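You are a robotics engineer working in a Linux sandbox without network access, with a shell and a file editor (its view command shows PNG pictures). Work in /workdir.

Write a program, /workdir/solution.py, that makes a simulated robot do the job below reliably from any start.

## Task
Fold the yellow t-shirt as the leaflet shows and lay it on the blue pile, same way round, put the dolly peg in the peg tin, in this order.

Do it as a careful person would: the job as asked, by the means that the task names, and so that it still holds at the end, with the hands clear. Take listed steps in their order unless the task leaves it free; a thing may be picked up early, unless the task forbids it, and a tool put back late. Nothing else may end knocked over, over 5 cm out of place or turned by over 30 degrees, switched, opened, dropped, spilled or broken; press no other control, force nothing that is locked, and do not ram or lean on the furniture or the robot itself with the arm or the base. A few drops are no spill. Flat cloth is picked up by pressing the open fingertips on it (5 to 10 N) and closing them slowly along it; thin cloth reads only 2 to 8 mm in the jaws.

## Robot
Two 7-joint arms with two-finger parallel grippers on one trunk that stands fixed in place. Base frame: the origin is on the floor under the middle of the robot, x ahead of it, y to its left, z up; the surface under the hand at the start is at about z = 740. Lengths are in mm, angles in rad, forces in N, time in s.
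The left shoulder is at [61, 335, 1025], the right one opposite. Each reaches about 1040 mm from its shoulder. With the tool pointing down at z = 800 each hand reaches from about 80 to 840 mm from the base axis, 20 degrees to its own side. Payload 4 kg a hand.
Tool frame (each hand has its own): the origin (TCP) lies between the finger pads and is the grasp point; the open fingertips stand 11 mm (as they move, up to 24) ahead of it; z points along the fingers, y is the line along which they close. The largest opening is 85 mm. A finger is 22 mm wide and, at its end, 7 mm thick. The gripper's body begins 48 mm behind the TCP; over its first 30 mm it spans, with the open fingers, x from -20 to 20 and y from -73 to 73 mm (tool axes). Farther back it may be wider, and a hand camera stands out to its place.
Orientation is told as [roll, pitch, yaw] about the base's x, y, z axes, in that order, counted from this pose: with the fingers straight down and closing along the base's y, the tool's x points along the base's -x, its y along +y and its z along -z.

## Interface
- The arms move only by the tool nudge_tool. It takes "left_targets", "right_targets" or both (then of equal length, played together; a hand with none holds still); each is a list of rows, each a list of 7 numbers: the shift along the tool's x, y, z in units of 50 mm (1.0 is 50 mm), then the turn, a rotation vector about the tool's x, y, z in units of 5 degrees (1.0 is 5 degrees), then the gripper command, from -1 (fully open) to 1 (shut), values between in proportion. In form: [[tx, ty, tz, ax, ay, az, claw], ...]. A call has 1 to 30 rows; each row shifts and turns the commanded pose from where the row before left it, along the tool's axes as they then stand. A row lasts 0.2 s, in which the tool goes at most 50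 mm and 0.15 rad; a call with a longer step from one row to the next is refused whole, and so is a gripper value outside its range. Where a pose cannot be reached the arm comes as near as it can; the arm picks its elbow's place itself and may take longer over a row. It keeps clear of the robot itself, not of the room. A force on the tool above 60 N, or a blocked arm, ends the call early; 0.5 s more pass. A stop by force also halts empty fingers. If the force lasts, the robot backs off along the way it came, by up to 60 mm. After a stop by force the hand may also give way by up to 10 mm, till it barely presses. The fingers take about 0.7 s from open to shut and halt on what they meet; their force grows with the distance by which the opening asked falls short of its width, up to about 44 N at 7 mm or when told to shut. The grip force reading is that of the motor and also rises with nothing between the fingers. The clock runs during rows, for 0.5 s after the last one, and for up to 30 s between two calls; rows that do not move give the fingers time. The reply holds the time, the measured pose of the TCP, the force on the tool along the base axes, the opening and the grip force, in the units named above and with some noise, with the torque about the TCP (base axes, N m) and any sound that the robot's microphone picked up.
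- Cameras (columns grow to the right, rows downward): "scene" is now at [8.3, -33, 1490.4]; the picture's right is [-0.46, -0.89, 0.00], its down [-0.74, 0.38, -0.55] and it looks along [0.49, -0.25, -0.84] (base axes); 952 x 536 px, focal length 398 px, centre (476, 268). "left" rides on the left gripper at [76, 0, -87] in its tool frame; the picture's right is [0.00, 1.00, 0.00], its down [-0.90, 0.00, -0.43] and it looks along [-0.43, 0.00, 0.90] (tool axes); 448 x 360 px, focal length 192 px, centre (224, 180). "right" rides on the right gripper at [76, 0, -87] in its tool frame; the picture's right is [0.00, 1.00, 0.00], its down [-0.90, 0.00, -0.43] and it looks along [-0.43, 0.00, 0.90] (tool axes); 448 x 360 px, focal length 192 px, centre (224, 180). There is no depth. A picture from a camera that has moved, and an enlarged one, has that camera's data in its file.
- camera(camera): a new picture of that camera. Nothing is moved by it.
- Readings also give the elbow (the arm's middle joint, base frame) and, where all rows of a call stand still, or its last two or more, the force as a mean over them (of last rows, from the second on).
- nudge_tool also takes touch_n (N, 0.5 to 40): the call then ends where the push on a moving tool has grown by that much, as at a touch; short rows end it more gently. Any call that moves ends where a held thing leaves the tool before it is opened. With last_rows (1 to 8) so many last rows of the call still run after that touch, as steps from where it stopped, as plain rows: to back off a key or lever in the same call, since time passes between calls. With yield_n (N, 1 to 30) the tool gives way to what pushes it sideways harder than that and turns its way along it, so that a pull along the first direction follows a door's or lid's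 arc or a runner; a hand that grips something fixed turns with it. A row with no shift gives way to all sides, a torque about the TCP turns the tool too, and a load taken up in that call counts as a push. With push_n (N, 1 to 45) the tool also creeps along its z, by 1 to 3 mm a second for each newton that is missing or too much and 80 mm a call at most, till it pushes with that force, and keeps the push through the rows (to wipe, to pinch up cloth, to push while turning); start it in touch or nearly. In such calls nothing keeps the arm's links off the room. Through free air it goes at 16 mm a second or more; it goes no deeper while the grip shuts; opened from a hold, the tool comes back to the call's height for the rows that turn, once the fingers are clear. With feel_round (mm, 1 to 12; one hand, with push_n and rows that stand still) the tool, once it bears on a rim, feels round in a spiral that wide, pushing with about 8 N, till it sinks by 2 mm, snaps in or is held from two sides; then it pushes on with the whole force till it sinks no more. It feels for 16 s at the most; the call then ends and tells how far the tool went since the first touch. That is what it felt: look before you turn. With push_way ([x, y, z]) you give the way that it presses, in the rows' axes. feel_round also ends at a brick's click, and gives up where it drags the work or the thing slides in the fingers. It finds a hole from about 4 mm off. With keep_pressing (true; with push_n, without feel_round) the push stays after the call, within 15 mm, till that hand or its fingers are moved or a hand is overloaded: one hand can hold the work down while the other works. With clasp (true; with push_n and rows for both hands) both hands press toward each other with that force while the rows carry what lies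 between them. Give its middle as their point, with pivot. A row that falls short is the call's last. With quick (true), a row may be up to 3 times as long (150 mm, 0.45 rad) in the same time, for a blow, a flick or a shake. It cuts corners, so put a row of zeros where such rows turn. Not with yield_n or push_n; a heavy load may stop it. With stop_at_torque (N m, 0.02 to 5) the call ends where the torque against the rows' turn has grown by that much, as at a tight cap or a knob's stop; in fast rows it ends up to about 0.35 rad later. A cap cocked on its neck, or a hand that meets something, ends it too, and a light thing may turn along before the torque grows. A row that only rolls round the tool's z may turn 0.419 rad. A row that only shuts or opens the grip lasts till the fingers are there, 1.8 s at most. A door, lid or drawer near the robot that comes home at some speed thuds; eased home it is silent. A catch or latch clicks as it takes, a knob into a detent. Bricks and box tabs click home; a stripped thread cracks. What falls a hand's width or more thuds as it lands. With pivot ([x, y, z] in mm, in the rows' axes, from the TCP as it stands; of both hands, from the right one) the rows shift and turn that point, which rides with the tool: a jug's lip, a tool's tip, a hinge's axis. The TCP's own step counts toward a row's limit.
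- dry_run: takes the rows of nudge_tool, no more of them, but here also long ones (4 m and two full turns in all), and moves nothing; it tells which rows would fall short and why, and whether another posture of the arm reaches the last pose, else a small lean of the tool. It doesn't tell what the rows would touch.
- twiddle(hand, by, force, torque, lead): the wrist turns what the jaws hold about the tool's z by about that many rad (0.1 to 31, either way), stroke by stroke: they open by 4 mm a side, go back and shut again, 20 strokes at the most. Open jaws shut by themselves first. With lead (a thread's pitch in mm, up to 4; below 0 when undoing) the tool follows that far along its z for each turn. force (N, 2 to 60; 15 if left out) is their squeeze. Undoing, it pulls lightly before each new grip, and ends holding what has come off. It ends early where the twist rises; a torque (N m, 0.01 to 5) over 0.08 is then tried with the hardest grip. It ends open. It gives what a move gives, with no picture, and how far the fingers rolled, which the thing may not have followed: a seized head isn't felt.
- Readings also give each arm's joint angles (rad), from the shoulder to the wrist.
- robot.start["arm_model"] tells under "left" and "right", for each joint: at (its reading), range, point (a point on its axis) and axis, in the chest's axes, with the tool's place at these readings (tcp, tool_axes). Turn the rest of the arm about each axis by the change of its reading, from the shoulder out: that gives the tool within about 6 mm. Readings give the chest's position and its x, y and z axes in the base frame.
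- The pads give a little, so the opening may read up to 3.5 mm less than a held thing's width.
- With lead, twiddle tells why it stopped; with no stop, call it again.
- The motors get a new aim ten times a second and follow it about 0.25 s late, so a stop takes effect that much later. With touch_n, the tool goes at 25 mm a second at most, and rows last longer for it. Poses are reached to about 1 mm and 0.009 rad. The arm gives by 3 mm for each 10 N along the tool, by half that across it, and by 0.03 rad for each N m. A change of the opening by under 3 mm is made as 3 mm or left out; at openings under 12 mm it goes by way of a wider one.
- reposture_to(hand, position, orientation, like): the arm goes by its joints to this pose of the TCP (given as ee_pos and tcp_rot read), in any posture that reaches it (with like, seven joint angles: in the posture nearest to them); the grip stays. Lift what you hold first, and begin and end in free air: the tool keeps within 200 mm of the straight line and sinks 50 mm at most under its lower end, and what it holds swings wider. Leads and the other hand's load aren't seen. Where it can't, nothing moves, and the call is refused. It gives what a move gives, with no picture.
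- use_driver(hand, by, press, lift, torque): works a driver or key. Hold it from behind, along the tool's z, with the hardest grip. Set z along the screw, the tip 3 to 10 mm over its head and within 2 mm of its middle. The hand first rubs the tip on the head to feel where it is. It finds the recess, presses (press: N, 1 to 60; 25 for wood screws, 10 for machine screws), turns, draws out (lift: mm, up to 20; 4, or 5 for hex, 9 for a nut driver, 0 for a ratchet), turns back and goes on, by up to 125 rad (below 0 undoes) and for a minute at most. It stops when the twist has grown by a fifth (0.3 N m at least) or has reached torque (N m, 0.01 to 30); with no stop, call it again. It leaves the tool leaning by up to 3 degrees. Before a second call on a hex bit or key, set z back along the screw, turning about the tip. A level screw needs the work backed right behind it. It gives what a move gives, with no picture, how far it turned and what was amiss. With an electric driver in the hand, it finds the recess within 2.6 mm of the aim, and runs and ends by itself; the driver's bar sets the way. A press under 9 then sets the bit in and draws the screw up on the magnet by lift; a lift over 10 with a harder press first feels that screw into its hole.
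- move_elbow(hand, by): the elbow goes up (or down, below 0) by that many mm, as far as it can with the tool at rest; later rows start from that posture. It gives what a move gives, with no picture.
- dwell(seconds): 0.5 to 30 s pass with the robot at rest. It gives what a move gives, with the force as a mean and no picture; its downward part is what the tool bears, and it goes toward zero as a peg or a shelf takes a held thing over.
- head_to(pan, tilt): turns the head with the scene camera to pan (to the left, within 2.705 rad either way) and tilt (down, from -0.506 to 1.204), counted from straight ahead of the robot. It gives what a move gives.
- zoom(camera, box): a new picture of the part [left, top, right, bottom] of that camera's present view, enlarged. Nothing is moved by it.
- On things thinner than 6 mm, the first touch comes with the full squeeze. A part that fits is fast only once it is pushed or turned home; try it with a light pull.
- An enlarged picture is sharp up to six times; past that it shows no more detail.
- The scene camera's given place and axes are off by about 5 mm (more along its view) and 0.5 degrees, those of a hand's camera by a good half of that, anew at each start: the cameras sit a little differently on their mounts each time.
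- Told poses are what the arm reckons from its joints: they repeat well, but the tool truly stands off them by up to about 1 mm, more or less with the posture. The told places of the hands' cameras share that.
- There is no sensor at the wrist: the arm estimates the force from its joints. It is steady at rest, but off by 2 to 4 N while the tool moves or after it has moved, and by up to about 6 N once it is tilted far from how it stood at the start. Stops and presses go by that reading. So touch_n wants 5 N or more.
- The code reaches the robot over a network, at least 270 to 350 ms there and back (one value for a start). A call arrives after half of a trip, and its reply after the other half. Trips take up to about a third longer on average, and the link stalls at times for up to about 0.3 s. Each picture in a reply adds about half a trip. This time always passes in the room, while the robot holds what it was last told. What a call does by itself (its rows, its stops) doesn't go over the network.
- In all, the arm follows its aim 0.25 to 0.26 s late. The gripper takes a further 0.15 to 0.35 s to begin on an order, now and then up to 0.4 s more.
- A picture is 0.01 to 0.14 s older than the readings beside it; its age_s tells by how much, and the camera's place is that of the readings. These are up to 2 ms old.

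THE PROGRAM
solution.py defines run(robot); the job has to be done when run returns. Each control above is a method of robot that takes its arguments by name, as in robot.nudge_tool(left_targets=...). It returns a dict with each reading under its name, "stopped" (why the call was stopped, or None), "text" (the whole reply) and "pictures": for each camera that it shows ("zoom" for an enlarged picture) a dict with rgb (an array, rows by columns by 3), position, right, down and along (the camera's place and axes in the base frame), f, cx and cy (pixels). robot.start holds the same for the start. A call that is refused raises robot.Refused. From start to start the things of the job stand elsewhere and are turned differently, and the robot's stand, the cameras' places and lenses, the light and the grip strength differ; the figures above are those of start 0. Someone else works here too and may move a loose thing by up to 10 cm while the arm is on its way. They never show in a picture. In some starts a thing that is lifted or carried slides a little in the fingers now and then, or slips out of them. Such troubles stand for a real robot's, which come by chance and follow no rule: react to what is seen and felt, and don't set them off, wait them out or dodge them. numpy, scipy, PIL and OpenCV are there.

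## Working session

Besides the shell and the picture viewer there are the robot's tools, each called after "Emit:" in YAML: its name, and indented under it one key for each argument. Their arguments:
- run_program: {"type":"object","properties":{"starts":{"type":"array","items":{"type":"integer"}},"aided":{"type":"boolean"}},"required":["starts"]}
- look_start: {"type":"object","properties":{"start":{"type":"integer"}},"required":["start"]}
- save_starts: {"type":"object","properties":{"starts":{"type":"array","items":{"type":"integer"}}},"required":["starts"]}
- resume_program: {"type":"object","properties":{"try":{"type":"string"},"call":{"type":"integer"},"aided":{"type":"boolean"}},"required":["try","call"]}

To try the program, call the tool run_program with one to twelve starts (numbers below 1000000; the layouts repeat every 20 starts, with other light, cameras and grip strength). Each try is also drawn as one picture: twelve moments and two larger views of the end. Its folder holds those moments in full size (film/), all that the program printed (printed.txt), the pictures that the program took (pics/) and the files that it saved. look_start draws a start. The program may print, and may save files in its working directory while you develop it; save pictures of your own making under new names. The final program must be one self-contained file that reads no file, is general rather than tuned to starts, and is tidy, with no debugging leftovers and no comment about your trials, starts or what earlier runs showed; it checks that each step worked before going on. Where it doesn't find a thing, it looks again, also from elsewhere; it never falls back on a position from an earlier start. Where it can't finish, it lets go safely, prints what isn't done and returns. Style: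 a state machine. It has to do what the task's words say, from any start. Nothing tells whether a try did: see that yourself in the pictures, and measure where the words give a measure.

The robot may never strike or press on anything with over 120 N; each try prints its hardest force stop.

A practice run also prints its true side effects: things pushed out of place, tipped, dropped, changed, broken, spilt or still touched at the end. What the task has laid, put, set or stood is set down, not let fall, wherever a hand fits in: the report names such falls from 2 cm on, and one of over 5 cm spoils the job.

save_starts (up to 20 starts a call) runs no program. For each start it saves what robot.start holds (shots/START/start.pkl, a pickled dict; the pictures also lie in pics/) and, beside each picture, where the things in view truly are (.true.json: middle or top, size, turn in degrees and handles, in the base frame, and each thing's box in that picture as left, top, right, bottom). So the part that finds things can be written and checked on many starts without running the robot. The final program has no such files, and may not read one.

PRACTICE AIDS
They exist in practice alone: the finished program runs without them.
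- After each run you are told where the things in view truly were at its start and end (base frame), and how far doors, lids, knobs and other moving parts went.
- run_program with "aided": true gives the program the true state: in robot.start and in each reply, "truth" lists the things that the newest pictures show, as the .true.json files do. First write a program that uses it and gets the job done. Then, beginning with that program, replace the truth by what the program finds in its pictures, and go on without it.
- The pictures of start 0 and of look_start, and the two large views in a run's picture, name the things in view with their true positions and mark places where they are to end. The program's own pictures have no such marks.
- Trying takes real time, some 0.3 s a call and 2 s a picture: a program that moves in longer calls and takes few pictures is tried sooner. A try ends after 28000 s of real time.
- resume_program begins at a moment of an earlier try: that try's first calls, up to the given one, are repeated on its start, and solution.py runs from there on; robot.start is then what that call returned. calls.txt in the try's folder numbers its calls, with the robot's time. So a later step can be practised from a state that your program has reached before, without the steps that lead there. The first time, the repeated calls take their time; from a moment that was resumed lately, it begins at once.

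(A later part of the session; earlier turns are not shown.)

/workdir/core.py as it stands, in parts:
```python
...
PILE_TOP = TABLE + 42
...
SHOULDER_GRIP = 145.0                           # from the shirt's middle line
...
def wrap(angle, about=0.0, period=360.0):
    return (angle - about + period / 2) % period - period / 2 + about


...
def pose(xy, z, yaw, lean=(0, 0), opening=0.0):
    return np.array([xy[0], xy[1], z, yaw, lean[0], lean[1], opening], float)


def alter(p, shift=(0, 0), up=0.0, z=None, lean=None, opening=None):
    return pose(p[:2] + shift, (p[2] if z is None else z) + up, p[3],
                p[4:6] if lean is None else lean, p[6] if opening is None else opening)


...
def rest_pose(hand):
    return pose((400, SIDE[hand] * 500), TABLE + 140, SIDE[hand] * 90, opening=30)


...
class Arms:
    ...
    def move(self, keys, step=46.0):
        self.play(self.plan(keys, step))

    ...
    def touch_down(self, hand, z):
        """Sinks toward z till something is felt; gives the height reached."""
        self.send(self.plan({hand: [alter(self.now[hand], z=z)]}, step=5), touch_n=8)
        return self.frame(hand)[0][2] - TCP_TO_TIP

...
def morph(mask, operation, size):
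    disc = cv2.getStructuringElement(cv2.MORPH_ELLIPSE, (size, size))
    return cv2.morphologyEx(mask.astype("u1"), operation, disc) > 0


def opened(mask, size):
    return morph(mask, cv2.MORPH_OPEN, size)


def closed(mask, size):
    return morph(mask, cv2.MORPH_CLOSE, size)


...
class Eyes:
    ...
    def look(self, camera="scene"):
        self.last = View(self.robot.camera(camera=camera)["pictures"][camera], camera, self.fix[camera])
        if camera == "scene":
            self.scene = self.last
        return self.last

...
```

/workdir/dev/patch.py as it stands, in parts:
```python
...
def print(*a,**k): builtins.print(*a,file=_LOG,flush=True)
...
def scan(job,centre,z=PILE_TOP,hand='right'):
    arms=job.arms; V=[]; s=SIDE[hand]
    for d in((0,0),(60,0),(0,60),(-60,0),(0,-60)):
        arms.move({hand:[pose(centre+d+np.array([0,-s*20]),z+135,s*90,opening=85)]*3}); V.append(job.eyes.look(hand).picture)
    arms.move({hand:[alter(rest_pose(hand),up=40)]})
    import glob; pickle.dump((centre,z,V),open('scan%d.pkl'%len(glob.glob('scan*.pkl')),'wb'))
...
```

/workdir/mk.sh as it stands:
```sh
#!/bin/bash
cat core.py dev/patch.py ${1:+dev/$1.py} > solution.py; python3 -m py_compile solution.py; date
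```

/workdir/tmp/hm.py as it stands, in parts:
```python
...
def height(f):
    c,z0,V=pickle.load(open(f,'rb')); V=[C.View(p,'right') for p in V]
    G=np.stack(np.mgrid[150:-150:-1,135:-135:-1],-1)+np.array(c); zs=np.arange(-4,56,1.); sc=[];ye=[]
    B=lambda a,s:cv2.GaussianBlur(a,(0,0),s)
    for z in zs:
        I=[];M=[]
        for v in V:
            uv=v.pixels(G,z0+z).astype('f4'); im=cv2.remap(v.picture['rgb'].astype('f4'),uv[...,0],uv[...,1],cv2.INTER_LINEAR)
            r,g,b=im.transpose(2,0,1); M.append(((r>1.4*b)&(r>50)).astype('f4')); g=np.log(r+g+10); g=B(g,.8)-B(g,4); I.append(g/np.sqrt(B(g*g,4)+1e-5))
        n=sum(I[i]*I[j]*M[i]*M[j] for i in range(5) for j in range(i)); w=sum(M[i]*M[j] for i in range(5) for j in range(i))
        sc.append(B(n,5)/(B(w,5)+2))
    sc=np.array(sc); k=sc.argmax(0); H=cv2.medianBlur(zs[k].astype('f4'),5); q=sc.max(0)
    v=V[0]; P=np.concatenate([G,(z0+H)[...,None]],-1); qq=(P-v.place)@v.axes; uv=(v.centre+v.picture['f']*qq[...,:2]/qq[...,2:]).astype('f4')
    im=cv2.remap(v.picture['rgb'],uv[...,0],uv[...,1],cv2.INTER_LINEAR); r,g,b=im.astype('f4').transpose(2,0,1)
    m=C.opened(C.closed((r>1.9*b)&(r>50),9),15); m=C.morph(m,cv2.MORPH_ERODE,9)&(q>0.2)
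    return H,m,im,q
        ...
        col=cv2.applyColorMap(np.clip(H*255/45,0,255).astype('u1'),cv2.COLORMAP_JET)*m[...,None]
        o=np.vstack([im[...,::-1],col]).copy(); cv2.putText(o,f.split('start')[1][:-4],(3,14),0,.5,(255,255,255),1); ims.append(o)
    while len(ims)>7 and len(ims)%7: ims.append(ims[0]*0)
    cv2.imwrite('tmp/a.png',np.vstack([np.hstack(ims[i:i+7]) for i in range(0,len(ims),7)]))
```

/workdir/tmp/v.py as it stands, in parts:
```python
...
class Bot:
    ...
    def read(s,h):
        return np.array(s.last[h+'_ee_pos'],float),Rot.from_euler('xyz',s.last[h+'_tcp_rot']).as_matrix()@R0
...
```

Emit:
run_program:
  starts: [140,141,142,144,146,148,149,152,153,156,157,159]
  aided: true

```text
start 140: the program ran to its end; ended at 92 s after 34 calls; force stops 0; side effects: none; picture: runs/024_start140/film.png
truly, at the start (base frame, mm): yellow t-shirt middle [542.0, -52.0, 742.0], its own corners (two of the hem, then the upper outer ends) [[306.0, 108.0, 742.0], [315.0, -225.0, 742.0], [664.0, -301.0, 743.0], [650.0, 203.0, 743.0]], the middle of its top edge [745.0, -46.0, 742.0], 100% lying open; dolly peg middle [459.0, 180.0, 748.0], turned -19.0 degrees; peg tin top [665.0, -450.0, 744.0], turned -90.0 degrees; folded blue t-shirt middle [457.0, -426.0, 771.0], turned -83.0 degrees; folded blue t-shirt middle [457.0, -419.0, 750.0], turned -86.0 degrees; peg tin middle [665.0, -450.0, 757.0], turned -90.0 degrees
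truly, at the end (base frame, mm): yellow t-shirt middle [577.0, -27.0, 743.0], its own corners (two of the hem, then the upper outer ends) [[365.0, 145.0, 742.0], [342.0, -170.0, 743.0], [674.0, -280.0, 748.0], [696.0, 208.0, 743.0]], the middle of its top edge [776.0, -41.0, 742.0], 98% lying open; dolly peg middle [459.0, 180.0, 748.0], turned -19.0 degrees; folded blue t-shirt middle [457.0, -426.0, 771.0], turned -83.0 degrees; folded blue t-shirt middle [457.0, -419.0, 750.0], turned -86.0 degrees; peg tin middle [665.0, -450.0, 757.0], turned -90.0 degrees

start 141: the program ran to its end; ended at 119 s after 34 calls; force stops 0; side effects: none; picture: runs/024_start141/film.png
truly, at the start (base frame, mm): yellow t-shirt middle [472.0, 58.0, 742.0], its own corners (two of the hem, then the upper outer ends) [[228.0, 205.0, 742.0], [255.0, -127.0, 742.0], [607.0, -184.0, 743.0], [565.0, 319.0, 743.0]], the middle of its top edge [674.0, 75.0, 742.0], 100% lying open; dolly peg middle [427.0, 313.0, 748.0], turned -19.0 degrees; peg tin top [565.0, -400.0, 744.0], turned -90.0 degrees; peg tin middle [565.0, -400.0, 757.0], turned -90.0 degrees; folded blue t-shirt middle [383.0, -426.0, 771.0], turned -89.0 degrees; folded blue t-shirt middle [382.0, -423.0, 750.0], turned -92.0 degrees; leaflet middle [805.0, -50.0, 873.0], turned -93.0 degrees
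truly, at the end (base frame, mm): yellow t-shirt middle [506.0, 78.0, 743.0], its own corners (two of the hem, then the upper outer ends) [[291.0, 227.0, 742.0], [281.0, -78.0, 749.0], [622.0, -168.0, 745.0], [600.0, 323.0, 741.0]], the middle of its top edge [704.0, 81.0, 742.0], 97% lying open; peg tin top [565.0, -400.0, 744.0], turned -90.0 degrees; folded blue t-shirt middle [383.0, -426.0, 771.0], turned -89.0 degrees; folded blue t-shirt middle [382.0, -423.0, 750.0], turned -92.0 degrees; peg tin middle [565.0, -400.0, 757.0], turned -90.0 degrees

start 142: the program ran to its end; ended at 95 s after 34 calls; force stops 0; side effects: none; picture: runs/024_start142/film.png
truly, at the start (base frame, mm): yellow t-shirt middle [435.0, 1.0, 742.0], its own corners (two of the hem, then the upper outer ends) [[199.0, 161.0, 742.0], [209.0, -172.0, 742.0], [557.0, -248.0, 743.0], [542.0, 257.0, 743.0]], the middle of its top edge [638.0, 7.0, 742.0], 100% lying open; dolly peg middle [455.0, 287.0, 748.0], turned -177.0 degrees; peg tin top [565.0, -400.0, 744.0], turned -90.0 degrees; folded blue t-shirt middle [368.0, -362.0, 771.0], turned -99.0 degrees; folded blue t-shirt middle [366.0, -363.0, 750.0], turned -102.0 degrees; peg tin middle [565.0, -400.0, 757.0], turned -90.0 degrees; leaflet middle [810.0, -109.0, 873.0], turned -86.0 degrees
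truly, at the end (base frame, mm): yellow t-shirt middle [466.0, 3.0, 743.0], its own corners (two of the hem, then the upper outer ends) [[249.0, 158.0, 742.0], [251.0, -160.0, 750.0], [577.0, -241.0, 749.0], [570.0, 247.0, 743.0]], the middle of its top edge [662.0, 3.0, 742.0], 97% lying open; dolly peg middle [455.0, 287.0, 748.0], turned -177.0 degrees; folded blue t-shirt middle [368.0, -362.0, 771.0], turned -99.0 degrees; folded blue t-shirt middle [366.0, -363.0, 750.0], turned -102.0 degrees; peg tin middle [565.0, -400.0, 757.0], turned -90.0 degrees

start 144: the program ran to its end; ended at 79 s after 34 calls; force stops 0; side effects: none; picture: runs/024_start144/film.png
truly, at the start (base frame, mm): yellow t-shirt middle [452.0, -47.0, 742.0], its own corners (two of the hem, then the upper outer ends) [[222.0, 121.0, 742.0], [219.0, -212.0, 742.0], [564.0, -301.0, 743.0], [569.0, 204.0, 743.0]], the middle of its top edge [655.0, -49.0, 742.0], 100% lying open; dolly peg middle [300.0, 178.0, 748.0], turned -107.0 degrees; peg tin top [565.0, -450.0, 744.0], turned -90.0 degrees; peg tin middle [565.0, -450.0, 757.0], turned -90.0 degrees; folded blue t-shirt middle [360.0, -410.0, 771.0], turned -103.0 degrees; folded blue t-shirt middle [359.0, -408.0, 750.0], turned -106.0 degrees; leaflet middle [809.0, -106.0, 873.0], turned -96.0 degrees
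truly, at the end (base frame, mm): yellow t-shirt middle [483.0, -52.0, 743.0], its own corners (two of the hem, then the upper outer ends) [[266.0, 107.0, 742.0], [264.0, -222.0, 742.0], [595.0, -295.0, 744.0], [587.0, 197.0, 748.0]], the middle of its top edge [680.0, -47.0, 742.0], 99% lying open; dolly peg middle [309.0, 183.0, 748.0], turned -114.0 degrees; peg tin top [565.0, -450.0, 744.0], turned -90.0 degrees; folded blue t-shirt middle [360.0, -410.0, 771.0], turned -103.0 degrees; folded blue t-shirt middle [359.0, -408.0, 750.0], turned -106.0 degrees; peg tin middle [565.0, -450.0, 757.0], turned -90.0 degrees

start 146: the program ran to its end; ended at 108 s after 34 calls; force stops 0; side effects: none; picture: runs/024_start146/film.png
truly, at the start (base frame, mm): yellow t-shirt middle [469.0, 37.0, 742.0], its own corners (two of the hem, then the upper outer ends) [[238.0, 204.0, 742.0], [237.0, -129.0, 742.0], [583.0, -216.0, 743.0], [585.0, 289.0, 743.0]], the middle of its top edge [672.0, 36.0, 742.0], 100% lying open; dolly peg middle [292.0, 329.0, 748.0], turned -128.0 degrees; peg tin top [565.0, -350.0, 744.0], turned -90.0 degrees; folded blue t-shirt middle [339.0, -274.0, 771.0], turned -93.0 degrees; peg tin middle [565.0, -350.0, 757.0], turned -90.0 degrees; folded blue t-shirt middle [337.0, -273.0, 750.0], turned -95.0 degrees; leaflet middle [819.0, -48.0, 873.0], turned -90.0 degrees
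truly, at the end (base frame, mm): yellow t-shirt middle [502.0, 35.0, 743.0], its own corners (two of the hem, then the upper outer ends) [[291.0, 199.0, 743.0], [278.0, -118.0, 753.0], [607.0, -211.0, 751.0], [616.0, 280.0, 746.0]], the middle of its top edge [699.0, 29.0, 742.0], 98% lying open; dolly peg middle [292.0, 329.0, 748.0], turned -128.0 degrees; peg tin top [565.0, -350.0, 744.0], turned -90.0 degrees; folded blue t-shirt middle [339.0, -274.0, 771.0], turned -93.0 degrees; folded blue t-shirt middle [337.0, -273.0, 750.0], turned -95.0 degrees; peg tin middle [565.0, -350.0, 757.0], turned -90.0 degrees

start 148: the program ran to its end; ended at 87 s after 34 calls; force stops 0; side effects: none; picture: runs/024_start148/film.png
truly, at the start (base frame, mm): yellow t-shirt middle [439.0, 69.0, 742.0], its own corners (two of the hem, then the upper outer ends) [[212.0, 242.0, 742.0], [203.0, -91.0, 742.0], [547.0, -187.0, 743.0], [561.0, 318.0, 743.0]], the middle of its top edge [642.0, 63.0, 742.0], 100% lying open; dolly peg middle [435.0, 383.0, 748.0], turned -42.0 degrees; peg tin top [565.0, -350.0, 744.0], turned -90.0 degrees; peg tin middle [565.0, -350.0, 757.0], turned -90.0 degrees; folded blue t-shirt middle [378.0, -365.0, 771.0], turned -92.0 degrees; folded blue t-shirt middle [377.0, -363.0, 750.0], turned -94.0 degrees; leaflet middle [811.0, 17.0, 873.0], turned -89.0 degrees
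truly, at the end (base frame, mm): yellow t-shirt middle [469.0, 50.0, 743.0], its own corners (two of the hem, then the upper outer ends) [[237.0, 190.0, 753.0], [263.0, -120.0, 745.0], [585.0, -184.0, 741.0], [566.0, 302.0, 747.0]], the middle of its top edge [668.0, 61.0, 742.0], 98% lying open; dolly peg middle [435.0, 383.0, 748.0], turned -42.0 degrees; folded blue t-shirt middle [377.0, -363.0, 750.0], turned -94.0 degrees; folded blue t-shirt middle [378.0, -365.0, 771.0], turned -92.0 degrees

start 149: the program ran to its end; ended at 75 s after 34 calls; force stops 0; side effects: none; picture: runs/024_start149/film.png
truly, at the start (base frame, mm): yellow t-shirt middle [483.0, 53.0, 742.0], its own corners (two of the hem, then the upper outer ends) [[255.0, 224.0, 742.0], [248.0, -109.0, 742.0], [592.0, -202.0, 743.0], [603.0, 302.0, 743.0]], the middle of its top edge [686.0, 48.0, 742.0], 100% lying open; dolly peg middle [285.0, 287.0, 748.0], turned -123.0 degrees; peg tin top [615.0, -400.0, 744.0], turned -90.0 degrees; folded blue t-shirt middle [402.0, -415.0, 771.0], turned -100.0 degrees; folded blue t-shirt middle [401.0, -417.0, 750.0], turned -102.0 degrees; peg tin middle [615.0, -400.0, 757.0], turned -90.0 degrees
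truly, at the end (base frame, mm): yellow t-shirt middle [521.0, 49.0, 743.0], its own corners (two of the hem, then the upper outer ends) [[291.0, 206.0, 743.0], [303.0, -114.0, 751.0], [622.0, -195.0, 744.0], [637.0, 296.0, 742.0]], the middle of its top edge [718.0, 45.0, 742.0], 99% lying open; dolly peg middle [285.0, 287.0, 748.0], turned -123.0 degrees; peg tin top [615.0, -400.0, 744.0], turned -90.0 degrees; folded blue t-shirt middle [401.0, -417.0, 750.0], turned -102.0 degrees; folded blue t-shirt middle [402.0, -415.0, 771.0], turned -100.0 degrees; peg tin middle [615.0, -400.0, 757.0], turned -90.0 degrees

start 152: the program ran to its end; ended at 96 s after 34 calls; force stops 0; side effects: none; picture: runs/024_start152/film.png
truly, at the start (base frame, mm): yellow t-shirt middle [436.0, -6.0, 742.0], its own corners (two of the hem, then the upper outer ends) [[206.0, 163.0, 742.0], [203.0, -170.0, 742.0], [548.0, -260.0, 743.0], [554.0, 245.0, 743.0]], the middle of its top edge [639.0, -8.0, 742.0], 100% lying open; dolly peg middle [317.0, 403.0, 748.0], turned 119.0 degrees; peg tin top [565.0, -400.0, 744.0], turned -90.0 degrees; folded blue t-shirt middle [334.0, -346.0, 771.0], turned -88.0 degrees; peg tin middle [565.0, -400.0, 757.0], turned -90.0 degrees; leaflet middle [808.0, -13.0, 873.0], turned -89.0 degrees; folded blue t-shirt middle [333.0, -342.0, 750.0], turned -90.0 degrees
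truly, at the end (base frame, mm): yellow t-shirt middle [465.0, -7.0, 743.0], its own corners (two of the hem, then the upper outer ends) [[252.0, 162.0, 751.0], [237.0, -162.0, 742.0], [570.0, -256.0, 743.0], [581.0, 236.0, 746.0]], the middle of its top edge [662.0, -11.0, 742.0], 98% lying open; dolly peg middle [317.0, 403.0, 748.0], turned 119.0 degrees; folded blue t-shirt middle [334.0, -346.0, 771.0], turned -88.0 degrees; folded blue t-shirt middle [333.0, -342.0, 750.0], turned -90.0 degrees

start 153: the program ran to its end; ended at 96 s after 34 calls; force stops 0; side effects: none; picture: runs/024_start153/film.png
truly, at the start (base frame, mm): yellow t-shirt middle [440.0, 63.0, 742.0], its own corners (two of the hem, then the upper outer ends) [[195.0, 209.0, 742.0], [224.0, -123.0, 742.0], [576.0, -178.0, 743.0], [532.0, 325.0, 743.0]], the middle of its top edge [642.0, 81.0, 742.0], 100% lying open; dolly peg middle [304.0, 363.0, 748.0], turned 109.0 degrees; peg tin top [565.0, -350.0, 744.0], turned -90.0 degrees; folded blue t-shirt middle [366.0, -313.0, 771.0], turned -75.0 degrees; folded blue t-shirt middle [364.0, -305.0, 750.0], turned -77.0 degrees; peg tin middle [565.0, -350.0, 757.0], turned -90.0 degrees; leaflet middle [819.0, 61.0, 873.0], turned -89.0 degrees
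truly, at the end (base frame, mm): yellow t-shirt middle [474.0, 77.0, 743.0], its own corners (two of the hem, then the upper outer ends) [[251.0, 227.0, 742.0], [247.0, -84.0, 743.0], [592.0, -167.0, 744.0], [566.0, 322.0, 742.0]], the middle of its top edge [672.0, 82.0, 742.0], 99% lying open; dolly peg middle [304.0, 363.0, 748.0], turned 109.0 degrees; peg tin top [565.0, -350.0, 744.0], turned -90.0 degrees; folded blue t-shirt middle [366.0, -313.0, 771.0], turned -75.0 degrees; folded blue t-shirt middle [364.0, -305.0, 750.0], turned -77.0 degrees; peg tin middle [565.0, -350.0, 757.0], turned -90.0 degrees

start 156: the program ran to its end; ended at 103 s after 34 calls; force stops 0; side effects: none; picture: runs/024_start156/film.png
truly, at the start (base frame, mm): yellow t-shirt middle [458.0, -29.0, 742.0], its own corners (two of the hem, then the upper outer ends) [[220.0, 128.0, 742.0], [234.0, -205.0, 742.0], [583.0, -276.0, 743.0], [562.0, 228.0, 743.0]], the middle of its top edge [661.0, -21.0, 742.0], 100% lying open; dolly peg middle [391.0, 320.0, 748.0], turned 38.0 degrees; peg tin top [565.0, -450.0, 744.0], turned -90.0 degrees; peg tin middle [565.0, -450.0, 757.0], turned -90.0 degrees; folded blue t-shirt middle [366.0, -467.0, 771.0], turned -101.0 degrees; leaflet middle [802.0, -50.0, 873.0], turned -89.0 degrees; folded blue t-shirt middle [365.0, -467.0, 750.0], turned -104.0 degrees
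truly, at the end (base frame, mm): yellow t-shirt middle [492.0, -8.0, 743.0], its own corners (two of the hem, then the upper outer ends) [[277.0, 150.0, 742.0], [262.0, -156.0, 750.0], [599.0, -258.0, 743.0], [599.0, 230.0, 746.0]], the middle of its top edge [690.0, -13.0, 742.0], 98% lying open; dolly peg middle [391.0, 320.0, 748.0], turned 38.0 degrees; folded blue t-shirt middle [366.0, -467.0, 771.0], turned -101.0 degrees; folded blue t-shirt middle [365.0, -467.0, 750.0], turned -104.0 degrees; peg tin middle [565.0, -450.0, 757.0], turned -90.0 degrees

start 157: the program ran to its end; ended at 97 s after 34 calls; force stops 0; side effects: none; picture: runs/024_start157/film.png
truly, at the start (base frame, mm): yellow t-shirt middle [420.0, 73.0, 742.0], its own corners (two of the hem, then the upper outer ends) [[189.0, 240.0, 742.0], [188.0, -93.0, 742.0], [534.0, -180.0, 743.0], [536.0, 325.0, 743.0]], the middle of its top edge [623.0, 72.0, 742.0], 100% lying open; dolly peg middle [327.0, 361.0, 748.0], turned 110.0 degrees; peg tin top [565.0, -350.0, 744.0], turned -90.0 degrees; peg tin middle [565.0, -350.0, 757.0], turned -90.0 degrees; folded blue t-shirt middle [352.0, -393.0, 771.0], turned -94.0 degrees; folded blue t-shirt middle [350.0, -394.0, 750.0], turned -97.0 degrees; leaflet middle [824.0, 8.0, 873.0], turned -88.0 degrees
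truly, at the end (base frame, mm): yellow t-shirt middle [458.0, 69.0, 743.0], its own corners (two of the hem, then the upper outer ends) [[237.0, 235.0, 742.0], [231.0, -90.0, 752.0], [566.0, -180.0, 743.0], [573.0, 312.0, 743.0]], the middle of its top edge [655.0, 67.0, 742.0], 100% lying open; dolly peg middle [327.0, 361.0, 748.0], turned 110.0 degrees; folded blue t-shirt middle [350.0, -394.0, 750.0], turned -97.0 degrees; folded blue t-shirt middle [352.0, -393.0, 771.0], turned -94.0 degrees

start 159: the program ran to its end; ended at 103 s after 34 calls; force stops 0; side effects: none; picture: runs/024_start159/film.png
truly, at the start (base frame, mm): yellow t-shirt middle [483.0, 37.0, 742.0], its own corners (two of the hem, then the upper outer ends) [[252.0, 204.0, 742.0], [252.0, -129.0, 742.0], [598.0, -215.0, 743.0], [598.0, 289.0, 743.0]], the middle of its top edge [686.0, 37.0, 742.0], 100% lying open; dolly peg middle [495.0, 409.0, 748.0], turned 167.0 degrees; peg tin top [615.0, -400.0, 744.0], turned -90.0 degrees; folded blue t-shirt middle [388.0, -406.0, 771.0], turned -88.0 degrees; folded blue t-shirt middle [386.0, -402.0, 750.0], turned -91.0 degrees; peg tin middle [615.0, -400.0, 757.0], turned -90.0 degrees
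truly, at the end (base frame, mm): yellow t-shirt middle [518.0, 55.0, 743.0], its own corners (two of the hem, then the upper outer ends) [[315.0, 228.0, 742.0], [282.0, -83.0, 743.0], [613.0, -200.0, 745.0], [635.0, 288.0, 743.0]], the middle of its top edge [715.0, 38.0, 742.0], 97% lying open; dolly peg middle [495.0, 409.0, 748.0], turned 167.0 degrees; peg tin top [615.0, -400.0, 744.0], turned -90.0 degrees; folded blue t-shirt middle [388.0, -406.0, 771.0], turned -88.0 degrees; folded blue t-shirt middle [386.0, -402.0, 750.0], turned -91.0 degrees; peg tin middle [615.0, -400.0, 757.0], turned -90.0 degrees
```

```bash
cd /workdir && cat runs/024_*/log.txt | grep ^PINCH | python3 -c "
import sys,collections
D=collections.defaultdict(list)
for l in sys.stdin:
    _,k,a,h,t,w,ln=l.split(); D[(k,a,int(t))].append(float(w))
last=None
for k in sorted(D):
    if k[:2]!=last: print(); print(k[:2],end=' ')
    last=k[:2]; print(k[2],sorted(D[k]),end=' | ')
"
```

```text
('s', '125') -2 [0.0, 0.0, 3.3] | 0 [0.0, 2.4, 2.7, 3.2, 4.0] | 2 [0.0, 0.0, 1.7, 2.0, 2.3, 2.4, 6.1] | 4 [0.0, 1.9, 2.3, 2.4, 3.5] | 6 [2.9, 2.9, 3.2, 4.8] | 
('s', '190') -2 [0.0, 0.0, 0.0, 2.3, 3.2, 3.2, 3.5] | 0 [2.4, 2.4, 2.4, 3.6, 4.1] | 2 [3.6, 3.6, 4.1, 5.6] | 4 [0.0, 2.2, 2.4] | 6 [0.0, 0.0, 1.9, 2.4, 3.7] | 
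('s', '60') -2 [0.0, 2.1, 2.4, 3.5, 4.0] | 0 [1.9, 3.1, 3.2, 3.6] | 2 [0.0, 1.6, 4.8] | 4 [0.0, 2.0, 2.7, 4.6, 5.3] | 6 [0.0, 0.0, 0.0, 1.9, 1.9, 2.3, 2.7] | 
('t', '110') -2 [1.2, 1.7, 2.9, 3.1, 3.5] | 0 [1.9, 2.4, 3.6, 3.6] | 2 [1.9, 2.0, 2.2] | 4 [2.2, 2.3, 2.4, 2.4, 2.5] | 6 [1.9, 1.9, 2.0, 2.0, 2.3, 2.3, 3.2] | 
('t', '165') -2 [3.2, 4.4, 4.6, 5.9, 5.9] | 0 [2.4, 2.7, 2.8, 2.9, 3.0, 3.2, 3.2] | 2 [3.1, 3.2, 3.2, 3.5, 3.6] | 4 [3.1, 3.6, 3.6, 4.1] | 6 [2.0, 2.4, 3.0] | 
('t', '215') -2 [3.1, 3.1, 3.2, 4.0] | 0 [3.1, 3.2, 4.8] | 2 [3.0, 3.1, 3.2, 3.3, 4.9] | 4 [3.0, 3.1, 3.1, 3.2, 3.2, 3.2, 3.5] | 6 [2.0, 2.0, 3.1, 3.1, 3.2] | 
```

```bash
cd /workdir && cat > dev/a1.py <<'EOF'
VARIANTS={k:dict(SHOULDER_GRIP=g) for ks,g in(((0,2,4,6,11,14),160.),((7,10,13,16,17,18),178.)) for k in ks}
def AFTER(job):
    arms,pile=job.arms,job.pile; h='right'
    for u,v,turn in((-40,-45,90),(-40,0,90),(-40,45,90),(65,0,0)):
        xy=pile.centre+u*pile.eu+v*pile.ev; p=pose(xy,PILE_TOP+55,wrap(pile.angle+turn,-100,180),opening=40)
        arms.move({h:[alter(p,up=20),p]}); z=arms.touch_down(h,PILE_TOP-4); print('PAT',z-PILE_TOP,arms.reading[h+'_ft_force'])
        arms.move({h:[p]})
    arms.move({h:[alter(rest_pose(h),up=40)]}); job.eyes.look(); scan(job,pile.centre)
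EOF
./mk.sh a1
python3 - <<'EOF'
s=open('/workdir/tmp/hm.py').read()
s=s.replace("m=C.opened(C.closed((r>1.9*b)&(r>50),9),15); m=C.morph(m,cv2.MORPH_ERODE,9)&(q>0.2)","m=C.opened((r>1.7*b)&(r>50)&(r<1.45*g),5); n,L,st,_=cv2.connectedComponentsWithStats(m.astype('u1')); m=L==1+st[1:,4].argmax(); m=C.morph(m,cv2.MORPH_ERODE,13)&(q>0.25)")
s=s.replace("len(ims)>7 and len(ims)%7","len(ims)>8 and len(ims)%8").replace("ims[i:i+7]) for i in range(0,len(ims),7)]))","ims[i:i+8]) for i in range(0,len(ims),8)])[::1])").replace("ims.append(o)","ims.append(cv2.resize(o,None,fx=.8,fy=.8,interpolation=cv2.INTER_AREA))")
open('/workdir/tmp/hm.py','w').write(s)
EOF
```

```text
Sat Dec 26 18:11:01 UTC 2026
```

Emit:
run_program:
  starts: [160,162,164,166,171,174,167,170,173,176,177,178]
  aided: true

```text
start 160: the program ran to its end; ended at 365 s after 164 calls; force stops 0; side effects: none; picture: runs/025_start160/film.png
truly, at the start (base frame, mm): yellow t-shirt middle [542.0, -52.0, 742.0], its own corners (two of the hem, then the upper outer ends) [[306.0, 108.0, 742.0], [315.0, -225.0, 742.0], [664.0, -301.0, 743.0], [650.0, 204.0, 743.0]], the middle of its top edge [745.0, -46.0, 742.0], 100% lying open; dolly peg middle [459.0, 180.0, 748.0], turned -19.0 degrees; peg tin top [665.0, -450.0, 744.0], turned -90.0 degrees; folded blue t-shirt middle [457.0, -426.0, 771.0], turned -83.0 degrees; folded blue t-shirt middle [457.0, -419.0, 750.0], turned -86.0 degrees; peg tin middle [665.0, -450.0, 757.0], turned -90.0 degrees; leaflet middle [897.0, -139.0, 873.0], turned -90.0 degrees
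truly, at the end (base frame, mm): yellow t-shirt middle [444.0, -426.0, 794.0], its own corners (two of the hem, then the upper outer ends) [[516.0, -364.0, 784.0], [514.0, -460.0, 794.0], [469.0, -376.0, 800.0], [482.0, -474.0, 794.0]], the middle of its top edge [558.0, -415.0, 783.0], 27% lying open; dolly peg middle [667.0, -450.0, 752.0], turned -90.0 degrees; peg tin top [665.0, -450.0, 744.0], turned -90.0 degrees; folded blue t-shirt middle [457.0, -426.0, 771.0], turned -83.0 degrees; folded blue t-shirt middle [457.0, -419.0, 750.0], turned -86.0 degrees; peg tin middle [665.0, -450.0, 757.0], turned -90.0 degrees

start 162: the program ran to its end; ended at 549 s after 269 calls; force stops 0; side effects: none; picture: runs/025_start162/film.png
truly, at the start (base frame, mm): yellow t-shirt middle [435.0, 1.0, 742.0], its own corners (two of the hem, then the upper outer ends) [[199.0, 161.0, 742.0], [209.0, -172.0, 742.0], [557.0, -248.0, 743.0], [542.0, 257.0, 743.0]], the middle of its top edge [638.0, 7.0, 742.0], 100% lying open; dolly peg middle [455.0, 287.0, 748.0], turned -177.0 degrees; peg tin top [565.0, -400.0, 744.0], turned -90.0 degrees; folded blue t-shirt middle [368.0, -362.0, 771.0], turned -99.0 degrees; folded blue t-shirt middle [366.0, -363.0, 750.0], turned -102.0 degrees; peg tin middle [565.0, -400.0, 757.0], turned -90.0 degrees; leaflet middle [810.0, -109.0, 873.0], turned -86.0 degrees
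truly, at the end (base frame, mm): yellow t-shirt middle [356.0, -354.0, 795.0], its own corners (two of the hem, then the upper outer ends) [[458.0, -324.0, 786.0], [420.0, -408.0, 785.0], [412.0, -308.0, 797.0], [373.0, -399.0, 798.0]], the middle of its top edge [469.0, -376.0, 786.0], 27% lying open; dolly peg middle [438.0, 21.0, 748.0], turned 90.0 degrees; peg tin top [565.0, -400.0, 744.0], turned -90.0 degrees; folded blue t-shirt middle [368.0, -361.0, 771.0], turned -99.0 degrees; folded blue t-shirt middle [366.0, -363.0, 750.0], turned -102.0 degrees; peg tin middle [565.0, -400.0, 757.0], turned -90.0 degrees

start 164: the program ran to its end; ended at 430 s after 173 calls; force stops 0; side effects: none; picture: runs/025_start164/film.png
truly, at the start (base frame, mm): yellow t-shirt middle [452.0, -47.0, 742.0], its own corners (two of the hem, then the upper outer ends) [[222.0, 121.0, 742.0], [219.0, -212.0, 742.0], [564.0, -301.0, 743.0], [569.0, 204.0, 743.0]], the middle of its top edge [655.0, -49.0, 742.0], 100% lying open; dolly peg middle [300.0, 178.0, 748.0], turned -107.0 degrees; peg tin top [565.0, -450.0, 744.0], turned -90.0 degrees; folded blue t-shirt middle [360.0, -410.0, 771.0], turned -103.0 degrees; folded blue t-shirt middle [359.0, -408.0, 750.0], turned -106.0 degrees; peg tin middle [565.0, -450.0, 757.0], turned -90.0 degrees; leaflet middle [809.0, -106.0, 873.0], turned -96.0 degrees
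truly, at the end (base frame, mm): yellow t-shirt middle [342.0, -404.0, 793.0], its own corners (two of the hem, then the upper outer ends) [[450.0, -384.0, 789.0], [421.0, -461.0, 789.0], [399.0, -380.0, 796.0], [366.0, -460.0, 791.0]], the middle of its top edge [452.0, -422.0, 783.0], 28% lying open; dolly peg middle [564.0, -451.0, 752.0], turned -90.0 degrees; peg tin top [564.0, -450.0, 744.0], turned -90.0 degrees; folded blue t-shirt middle [360.0, -410.0, 771.0], turned -103.0 degrees; folded blue t-shirt middle [359.0, -408.0, 750.0], turned -106.0 degrees; peg tin middle [564.0, -450.0, 757.0], turned -90.0 degrees

start 166: the program ran to its end; ended at 365 s after 165 calls; force stops 0; side effects: none; picture: runs/025_start166/film.png
truly, at the start (base frame, mm): yellow t-shirt middle [469.0, 37.0, 742.0], its own corners (two of the hem, then the upper outer ends) [[238.0, 204.0, 742.0], [237.0, -129.0, 742.0], [583.0, -216.0, 743.0], [585.0, 289.0, 743.0]], the middle of its top edge [672.0, 36.0, 742.0], 100% lying open; dolly peg middle [291.0, 329.0, 748.0], turned -128.0 degrees; peg tin top [565.0, -350.0, 744.0], turned -90.0 degrees; folded blue t-shirt middle [339.0, -274.0, 771.0], turned -93.0 degrees; folded blue t-shirt middle [337.0, -273.0, 750.0], turned -95.0 degrees; peg tin middle [565.0, -350.0, 757.0], turned -90.0 degrees
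truly, at the end (base frame, mm): yellow t-shirt middle [324.0, -272.0, 793.0], its own corners (two of the hem, then the upper outer ends) [[408.0, -236.0, 788.0], [403.0, -321.0, 788.0], [383.0, -234.0, 796.0], [361.0, -316.0, 792.0]], the middle of its top edge [441.0, -284.0, 783.0], 29% lying open; dolly peg middle [564.0, -349.0, 752.0], turned -90.0 degrees; peg tin top [565.0, -350.0, 744.0], turned -90.0 degrees; folded blue t-shirt middle [339.0, -274.0, 771.0], turned -93.0 degrees; peg tin middle [565.0, -350.0, 757.0], turned -90.0 degrees; folded blue t-shirt middle [337.0, -273.0, 750.0], turned -95.0 degrees

start 171: the program ran to its end; ended at 392 s after 185 calls; force stops 0; side effects: none; picture: runs/025_start171/film.png
truly, at the start (base frame, mm): yellow t-shirt middle [555.0, -24.0, 742.0], its own corners (two of the hem, then the upper outer ends) [[299.0, 102.0, 742.0], [354.0, -226.0, 742.0], [709.0, -254.0, 743.0], [627.0, 243.0, 743.0]], the middle of its top edge [755.0, 9.0, 742.0], 100% lying open; dolly peg middle [468.0, 286.0, 748.0], turned -115.0 degrees; peg tin top [665.0, -450.0, 744.0], turned -90.0 degrees; folded blue t-shirt middle [473.0, -412.0, 771.0], turned -78.0 degrees; folded blue t-shirt middle [472.0, -403.0, 750.0], turned -81.0 degrees; peg tin middle [665.0, -450.0, 757.0], turned -90.0 degrees; leaflet middle [921.0, -116.0, 873.0], turned -94.0 degrees
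truly, at the end (base frame, mm): yellow t-shirt middle [457.0, -415.0, 795.0], its own corners (two of the hem, then the upper outer ends) [[539.0, -367.0, 787.0], [548.0, -443.0, 788.0], [472.0, -367.0, 795.0], [502.0, -454.0, 790.0]], the middle of its top edge [573.0, -395.0, 783.0], 27% lying open; dolly peg middle [666.0, -452.0, 752.0], turned -90.0 degrees; peg tin top [665.0, -450.0, 744.0], turned -90.0 degrees; folded blue t-shirt middle [473.0, -412.0, 771.0], turned -78.0 degrees; folded blue t-shirt middle [472.0, -403.0, 750.0], turned -81.0 degrees; peg tin middle [665.0, -450.0, 757.0], turned -90.0 degrees

start 174: the program ran to its end; ended at 381 s after 170 calls; force stops 0; side effects: none; picture: runs/025_start174/film.png
truly, at the start (base frame, mm): yellow t-shirt middle [549.0, -119.0, 742.0], its own corners (two of the hem, then the upper outer ends) [[338.0, 73.0, 742.0], [300.0, -258.0, 742.0], [634.0, -383.0, 743.0], [692.0, 118.0, 743.0]], the middle of its top edge [751.0, -142.0, 742.0], 100% lying open; dolly peg middle [383.0, 164.0, 748.0], turned 134.0 degrees; peg tin top [665.0, -550.0, 744.0], turned -90.0 degrees; folded blue t-shirt middle [438.0, -575.0, 771.0], turned -88.0 degrees; folded blue t-shirt middle [437.0, -571.0, 750.0], turned -91.0 degrees; peg tin middle [665.0, -550.0, 757.0], turned -90.0 degrees
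truly, at the end (base frame, mm): yellow t-shirt middle [423.0, -575.0, 793.0], its own corners (two of the hem, then the upper outer ends) [[511.0, -526.0, 786.0], [509.0, -619.0, 788.0], [450.0, -529.0, 796.0], [447.0, -622.0, 792.0]], the middle of its top edge [539.0, -576.0, 783.0], 28% lying open; dolly peg middle [665.0, -550.0, 752.0], turned 90.0 degrees; peg tin top [665.0, -550.0, 744.0], turned -90.0 degrees; folded blue t-shirt middle [438.0, -575.0, 771.0], turned -88.0 degrees; folded blue t-shirt middle [437.0, -571.0, 750.0], turned -91.0 degrees; peg tin middle [665.0, -550.0, 757.0], turned -90.0 degrees

start 167: the program ran to its end; ended at 393 s after 154 calls; force stops 0; side effects: none; picture: runs/025_start167/film.png
truly, at the start (base frame, mm): yellow t-shirt middle [530.0, 24.0, 742.0], its own corners (two of the hem, then the upper outer ends) [[307.0, 202.0, 742.0], [291.0, -131.0, 742.0], [633.0, -233.0, 743.0], [657.0, 271.0, 743.0]], the middle of its top edge [733.0, 15.0, 742.0], 100% lying open; dolly peg middle [452.0, 417.0, 748.0], turned 168.0 degrees; peg tin top [615.0, -400.0, 744.0], turned -90.0 degrees; folded blue t-shirt middle [388.0, -339.0, 771.0], turned -93.0 degrees; folded blue t-shirt middle [386.0, -339.0, 750.0], turned -96.0 degrees; peg tin middle [615.0, -400.0, 757.0], turned -90.0 degrees; leaflet middle [861.0, -151.0, 873.0], turned -86.0 degrees
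truly, at the end (base frame, mm): yellow t-shirt middle [373.0, -338.0, 793.0], its own corners (two of the hem, then the upper outer ends) [[459.0, -286.0, 788.0], [448.0, -382.0, 785.0], [414.0, -305.0, 794.0], [398.0, -357.0, 788.0]], the middle of its top edge [487.0, -356.0, 783.0], 29% lying open; dolly peg middle [616.0, -398.0, 752.0], turned 90.0 degrees; peg tin top [615.0, -400.0, 744.0], turned -90.0 degrees; folded blue t-shirt middle [388.0, -339.0, 771.0], turned -93.0 degrees; folded blue t-shirt middle [386.0, -339.0, 750.0], turned -96.0 degrees; peg tin middle [615.0, -400.0, 757.0], turned -90.0 degrees

start 170: the program ran to its end; ended at 324 s after 149 calls; force stops 1, the hardest at 60 N; side effects: none; picture: runs/025_start170/film.png
truly, at the start (base frame, mm): yellow t-shirt middle [544.0, 109.0, 742.0], its own corners (two of the hem, then the upper outer ends) [[321.0, 287.0, 742.0], [304.0, -46.0, 742.0], [646.0, -149.0, 743.0], [671.0, 355.0, 743.0]], the middle of its top edge [747.0, 98.0, 742.0], 100% lying open; dolly peg middle [463.0, 517.0, 748.0], turned 81.0 degrees; peg tin top [665.0, -350.0, 744.0], turned -90.0 degrees; folded blue t-shirt middle [438.0, -332.0, 771.0], turned -89.0 degrees; folded blue t-shirt middle [436.0, -329.0, 750.0], turned -92.0 degrees; peg tin middle [665.0, -350.0, 757.0], turned -90.0 degrees
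truly, at the end (base frame, mm): yellow t-shirt middle [425.0, -330.0, 793.0], its own corners (two of the hem, then the upper outer ends) [[511.0, -290.0, 788.0], [498.0, -348.0, 791.0], [465.0, -281.0, 795.0], [460.0, -377.0, 794.0]], the middle of its top edge [543.0, -329.0, 783.0], 28% lying open; dolly peg middle [667.0, -350.0, 752.0], turned 91.0 degrees; peg tin top [664.0, -350.0, 744.0], turned -90.0 degrees; folded blue t-shirt middle [438.0, -332.0, 771.0], turned -89.0 degrees; folded blue t-shirt middle [436.0, -329.0, 750.0], turned -92.0 degrees; peg tin middle [664.0, -350.0, 757.0], turned -90.0 degrees

start 173: the program ran to its end; ended at 386 s after 164 calls; force stops 0; side effects: none; picture: runs/025_start173/film.png
truly, at the start (base frame, mm): yellow t-shirt middle [440.0, 63.0, 742.0], its own corners (two of the hem, then the upper outer ends) [[195.0, 209.0, 742.0], [224.0, -123.0, 742.0], [576.0, -178.0, 743.0], [532.0, 325.0, 743.0]], the middle of its top edge [642.0, 81.0, 742.0], 100% lying open; dolly peg middle [304.0, 363.0, 748.0], turned 109.0 degrees; peg tin top [565.0, -350.0, 744.0], turned -90.0 degrees; folded blue t-shirt middle [366.0, -313.0, 771.0], turned -75.0 degrees; peg tin middle [565.0, -350.0, 757.0], turned -90.0 degrees; folded blue t-shirt middle [364.0, -305.0, 750.0], turned -77.0 degrees; leaflet middle [819.0, 61.0, 873.0], turned -89.0 degrees
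truly, at the end (base frame, mm): yellow t-shirt middle [347.0, -319.0, 795.0], its own corners (two of the hem, then the upper outer ends) [[425.0, -265.0, 786.0], [425.0, -332.0, 788.0], [365.0, -258.0, 798.0], [380.0, -355.0, 797.0]], the middle of its top edge [458.0, -295.0, 783.0], 26% lying open; dolly peg middle [564.0, -350.0, 752.0], turned 90.0 degrees; peg tin top [565.0, -350.0, 744.0], turned -90.0 degrees; folded blue t-shirt middle [365.0, -313.0, 771.0], turned -75.0 degrees; folded blue t-shirt middle [364.0, -305.0, 750.0], turned -77.0 degrees; peg tin middle [565.0, -350.0, 757.0], turned -90.0 degrees

start 176: the program ran to its end; ended at 369 s after 164 calls; force stops 0; side effects: none; picture: runs/025_start176/film.png
truly, at the start (base frame, mm): yellow t-shirt middle [458.0, -29.0, 742.0], its own corners (two of the hem, then the upper outer ends) [[220.0, 128.0, 742.0], [234.0, -205.0, 742.0], [583.0, -276.0, 743.0], [562.0, 228.0, 743.0]], the middle of its top edge [661.0, -21.0, 742.0], 100% lying open; dolly peg middle [391.0, 320.0, 748.0], turned 38.0 degrees; peg tin top [565.0, -450.0, 744.0], turned -90.0 degrees; peg tin middle [565.0, -450.0, 757.0], turned -90.0 degrees; leaflet middle [802.0, -50.0, 873.0], turned -89.0 degrees; folded blue t-shirt middle [366.0, -467.0, 771.0], turned -101.0 degrees; folded blue t-shirt middle [365.0, -467.0, 750.0], turned -104.0 degrees
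truly, at the end (base frame, mm): yellow t-shirt middle [354.0, -462.0, 793.0], its own corners (two of the hem, then the upper outer ends) [[453.0, -436.0, 787.0], [426.0, -515.0, 790.0], [409.0, -424.0, 795.0], [386.0, -521.0, 791.0]], the middle of its top edge [470.0, -487.0, 783.0], 28% lying open; dolly peg middle [565.0, -449.0, 752.0], turned 89.0 degrees; peg tin top [565.0, -450.0, 744.0], turned -90.0 degrees; folded blue t-shirt middle [366.0, -467.0, 771.0], turned -101.0 degrees; folded blue t-shirt middle [365.0, -467.0, 750.0], turned -104.0 degrees; peg tin middle [565.0, -450.0, 757.0], turned -90.0 degrees

start 177: the program ran to its end; ended at 334 s after 145 calls; force stops 0; side effects: none; picture: runs/025_start177/film.png
truly, at the start (base frame, mm): yellow t-shirt middle [420.0, 73.0, 742.0], its own corners (two of the hem, then the upper outer ends) [[189.0, 240.0, 742.0], [188.0, -93.0, 742.0], [534.0, -180.0, 743.0], [536.0, 325.0, 743.0]], the middle of its top edge [623.0, 72.0, 742.0], 100% lying open; dolly peg middle [327.0, 361.0, 748.0], turned 110.0 degrees; peg tin top [565.0, -350.0, 744.0], turned -90.0 degrees; peg tin middle [565.0, -350.0, 757.0], turned -90.0 degrees; folded blue t-shirt middle [352.0, -393.0, 771.0], turned -94.0 degrees; folded blue t-shirt middle [350.0, -394.0, 750.0], turned -97.0 degrees; leaflet middle [824.0, 8.0, 873.0], turned -88.0 degrees
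truly, at the end (base frame, mm): yellow t-shirt middle [336.0, -391.0, 793.0], its own corners (two of the hem, then the upper outer ends) [[423.0, -357.0, 786.0], [397.0, -431.0, 793.0], [377.0, -354.0, 794.0], [371.0, -439.0, 790.0]], the middle of its top edge [456.0, -404.0, 783.0], 29% lying open; dolly peg middle [564.0, -350.0, 752.0], turned 89.0 degrees; peg tin top [565.0, -350.0, 744.0], turned -90.0 degrees; folded blue t-shirt middle [352.0, -393.0, 771.0], turned -94.0 degrees; folded blue t-shirt middle [350.0, -394.0, 750.0], turned -97.0 degrees; peg tin middle [565.0, -350.0, 757.0], turned -90.0 degrees

start 178: the program crashed; ended at 309 s after 126 calls; force stops 0; side effects: none; picture: runs/025_start178/film.png
truly, at the start (base frame, mm): yellow t-shirt middle [497.0, -7.0, 742.0], its own corners (two of the hem, then the upper outer ends) [[266.0, 160.0, 742.0], [266.0, -173.0, 742.0], [612.0, -259.0, 743.0], [612.0, 245.0, 743.0]], the middle of its top edge [700.0, -7.0, 742.0], 100% lying open; dolly peg middle [459.0, 395.0, 748.0], turned -46.0 degrees; peg tin top [615.0, -400.0, 744.0], turned -90.0 degrees; folded blue t-shirt middle [380.0, -356.0, 771.0], turned -90.0 degrees; peg tin middle [615.0, -400.0, 757.0], turned -90.0 degrees; folded blue t-shirt middle [379.0, -354.0, 750.0], turned -93.0 degrees
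truly, at the end (base frame, mm): yellow t-shirt middle [364.0, -356.0, 794.0], its own corners (two of the hem, then the upper outer ends) [[452.0, -318.0, 786.0], [447.0, -386.0, 787.0], [389.0, -319.0, 795.0], [394.0, -403.0, 791.0]], the middle of its top edge [481.0, -361.0, 783.0], 27% lying open; dolly peg middle [615.0, -401.0, 752.0], turned -90.0 degrees; peg tin top [615.0, -400.0, 744.0], turned -90.0 degrees; folded blue t-shirt middle [380.0, -356.0, 771.0], turned -90.0 degrees; folded blue t-shirt middle [379.0, -354.0, 750.0], turned -93.0 degrees; peg tin middle [615.0, -400.0, 757.0], turned -90.0 degrees
Traceback (most recent call last):
  File "solution.py", line 1198, in run
    job.eyes.look(); job.eyes.look_closely(job.pile.centre+(60,0),200); scan(job,job.pile.centre); AFTER(job)
                                                                                                   ~~~~~^^^^^
  File "solution.py", line 1225, in AFTER
    arms.move({h:[p]})
    ~~~~~~~~~^^^^^^^^^
  File "solution.py", line 354, in move
    self.play(self.plan(keys, step))
    ~~~~~~~~~^^^^^^^^^^^^^^^^^^^^^^^
  File "solution.py", line 331, in play
    raise Trouble(why) if self.reading["stopped"] else FellShort(why)
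<run_path>.Trouble: stopped in row 2 (right hand): the held thing left the tool; the commanded pose is now the measured one
```

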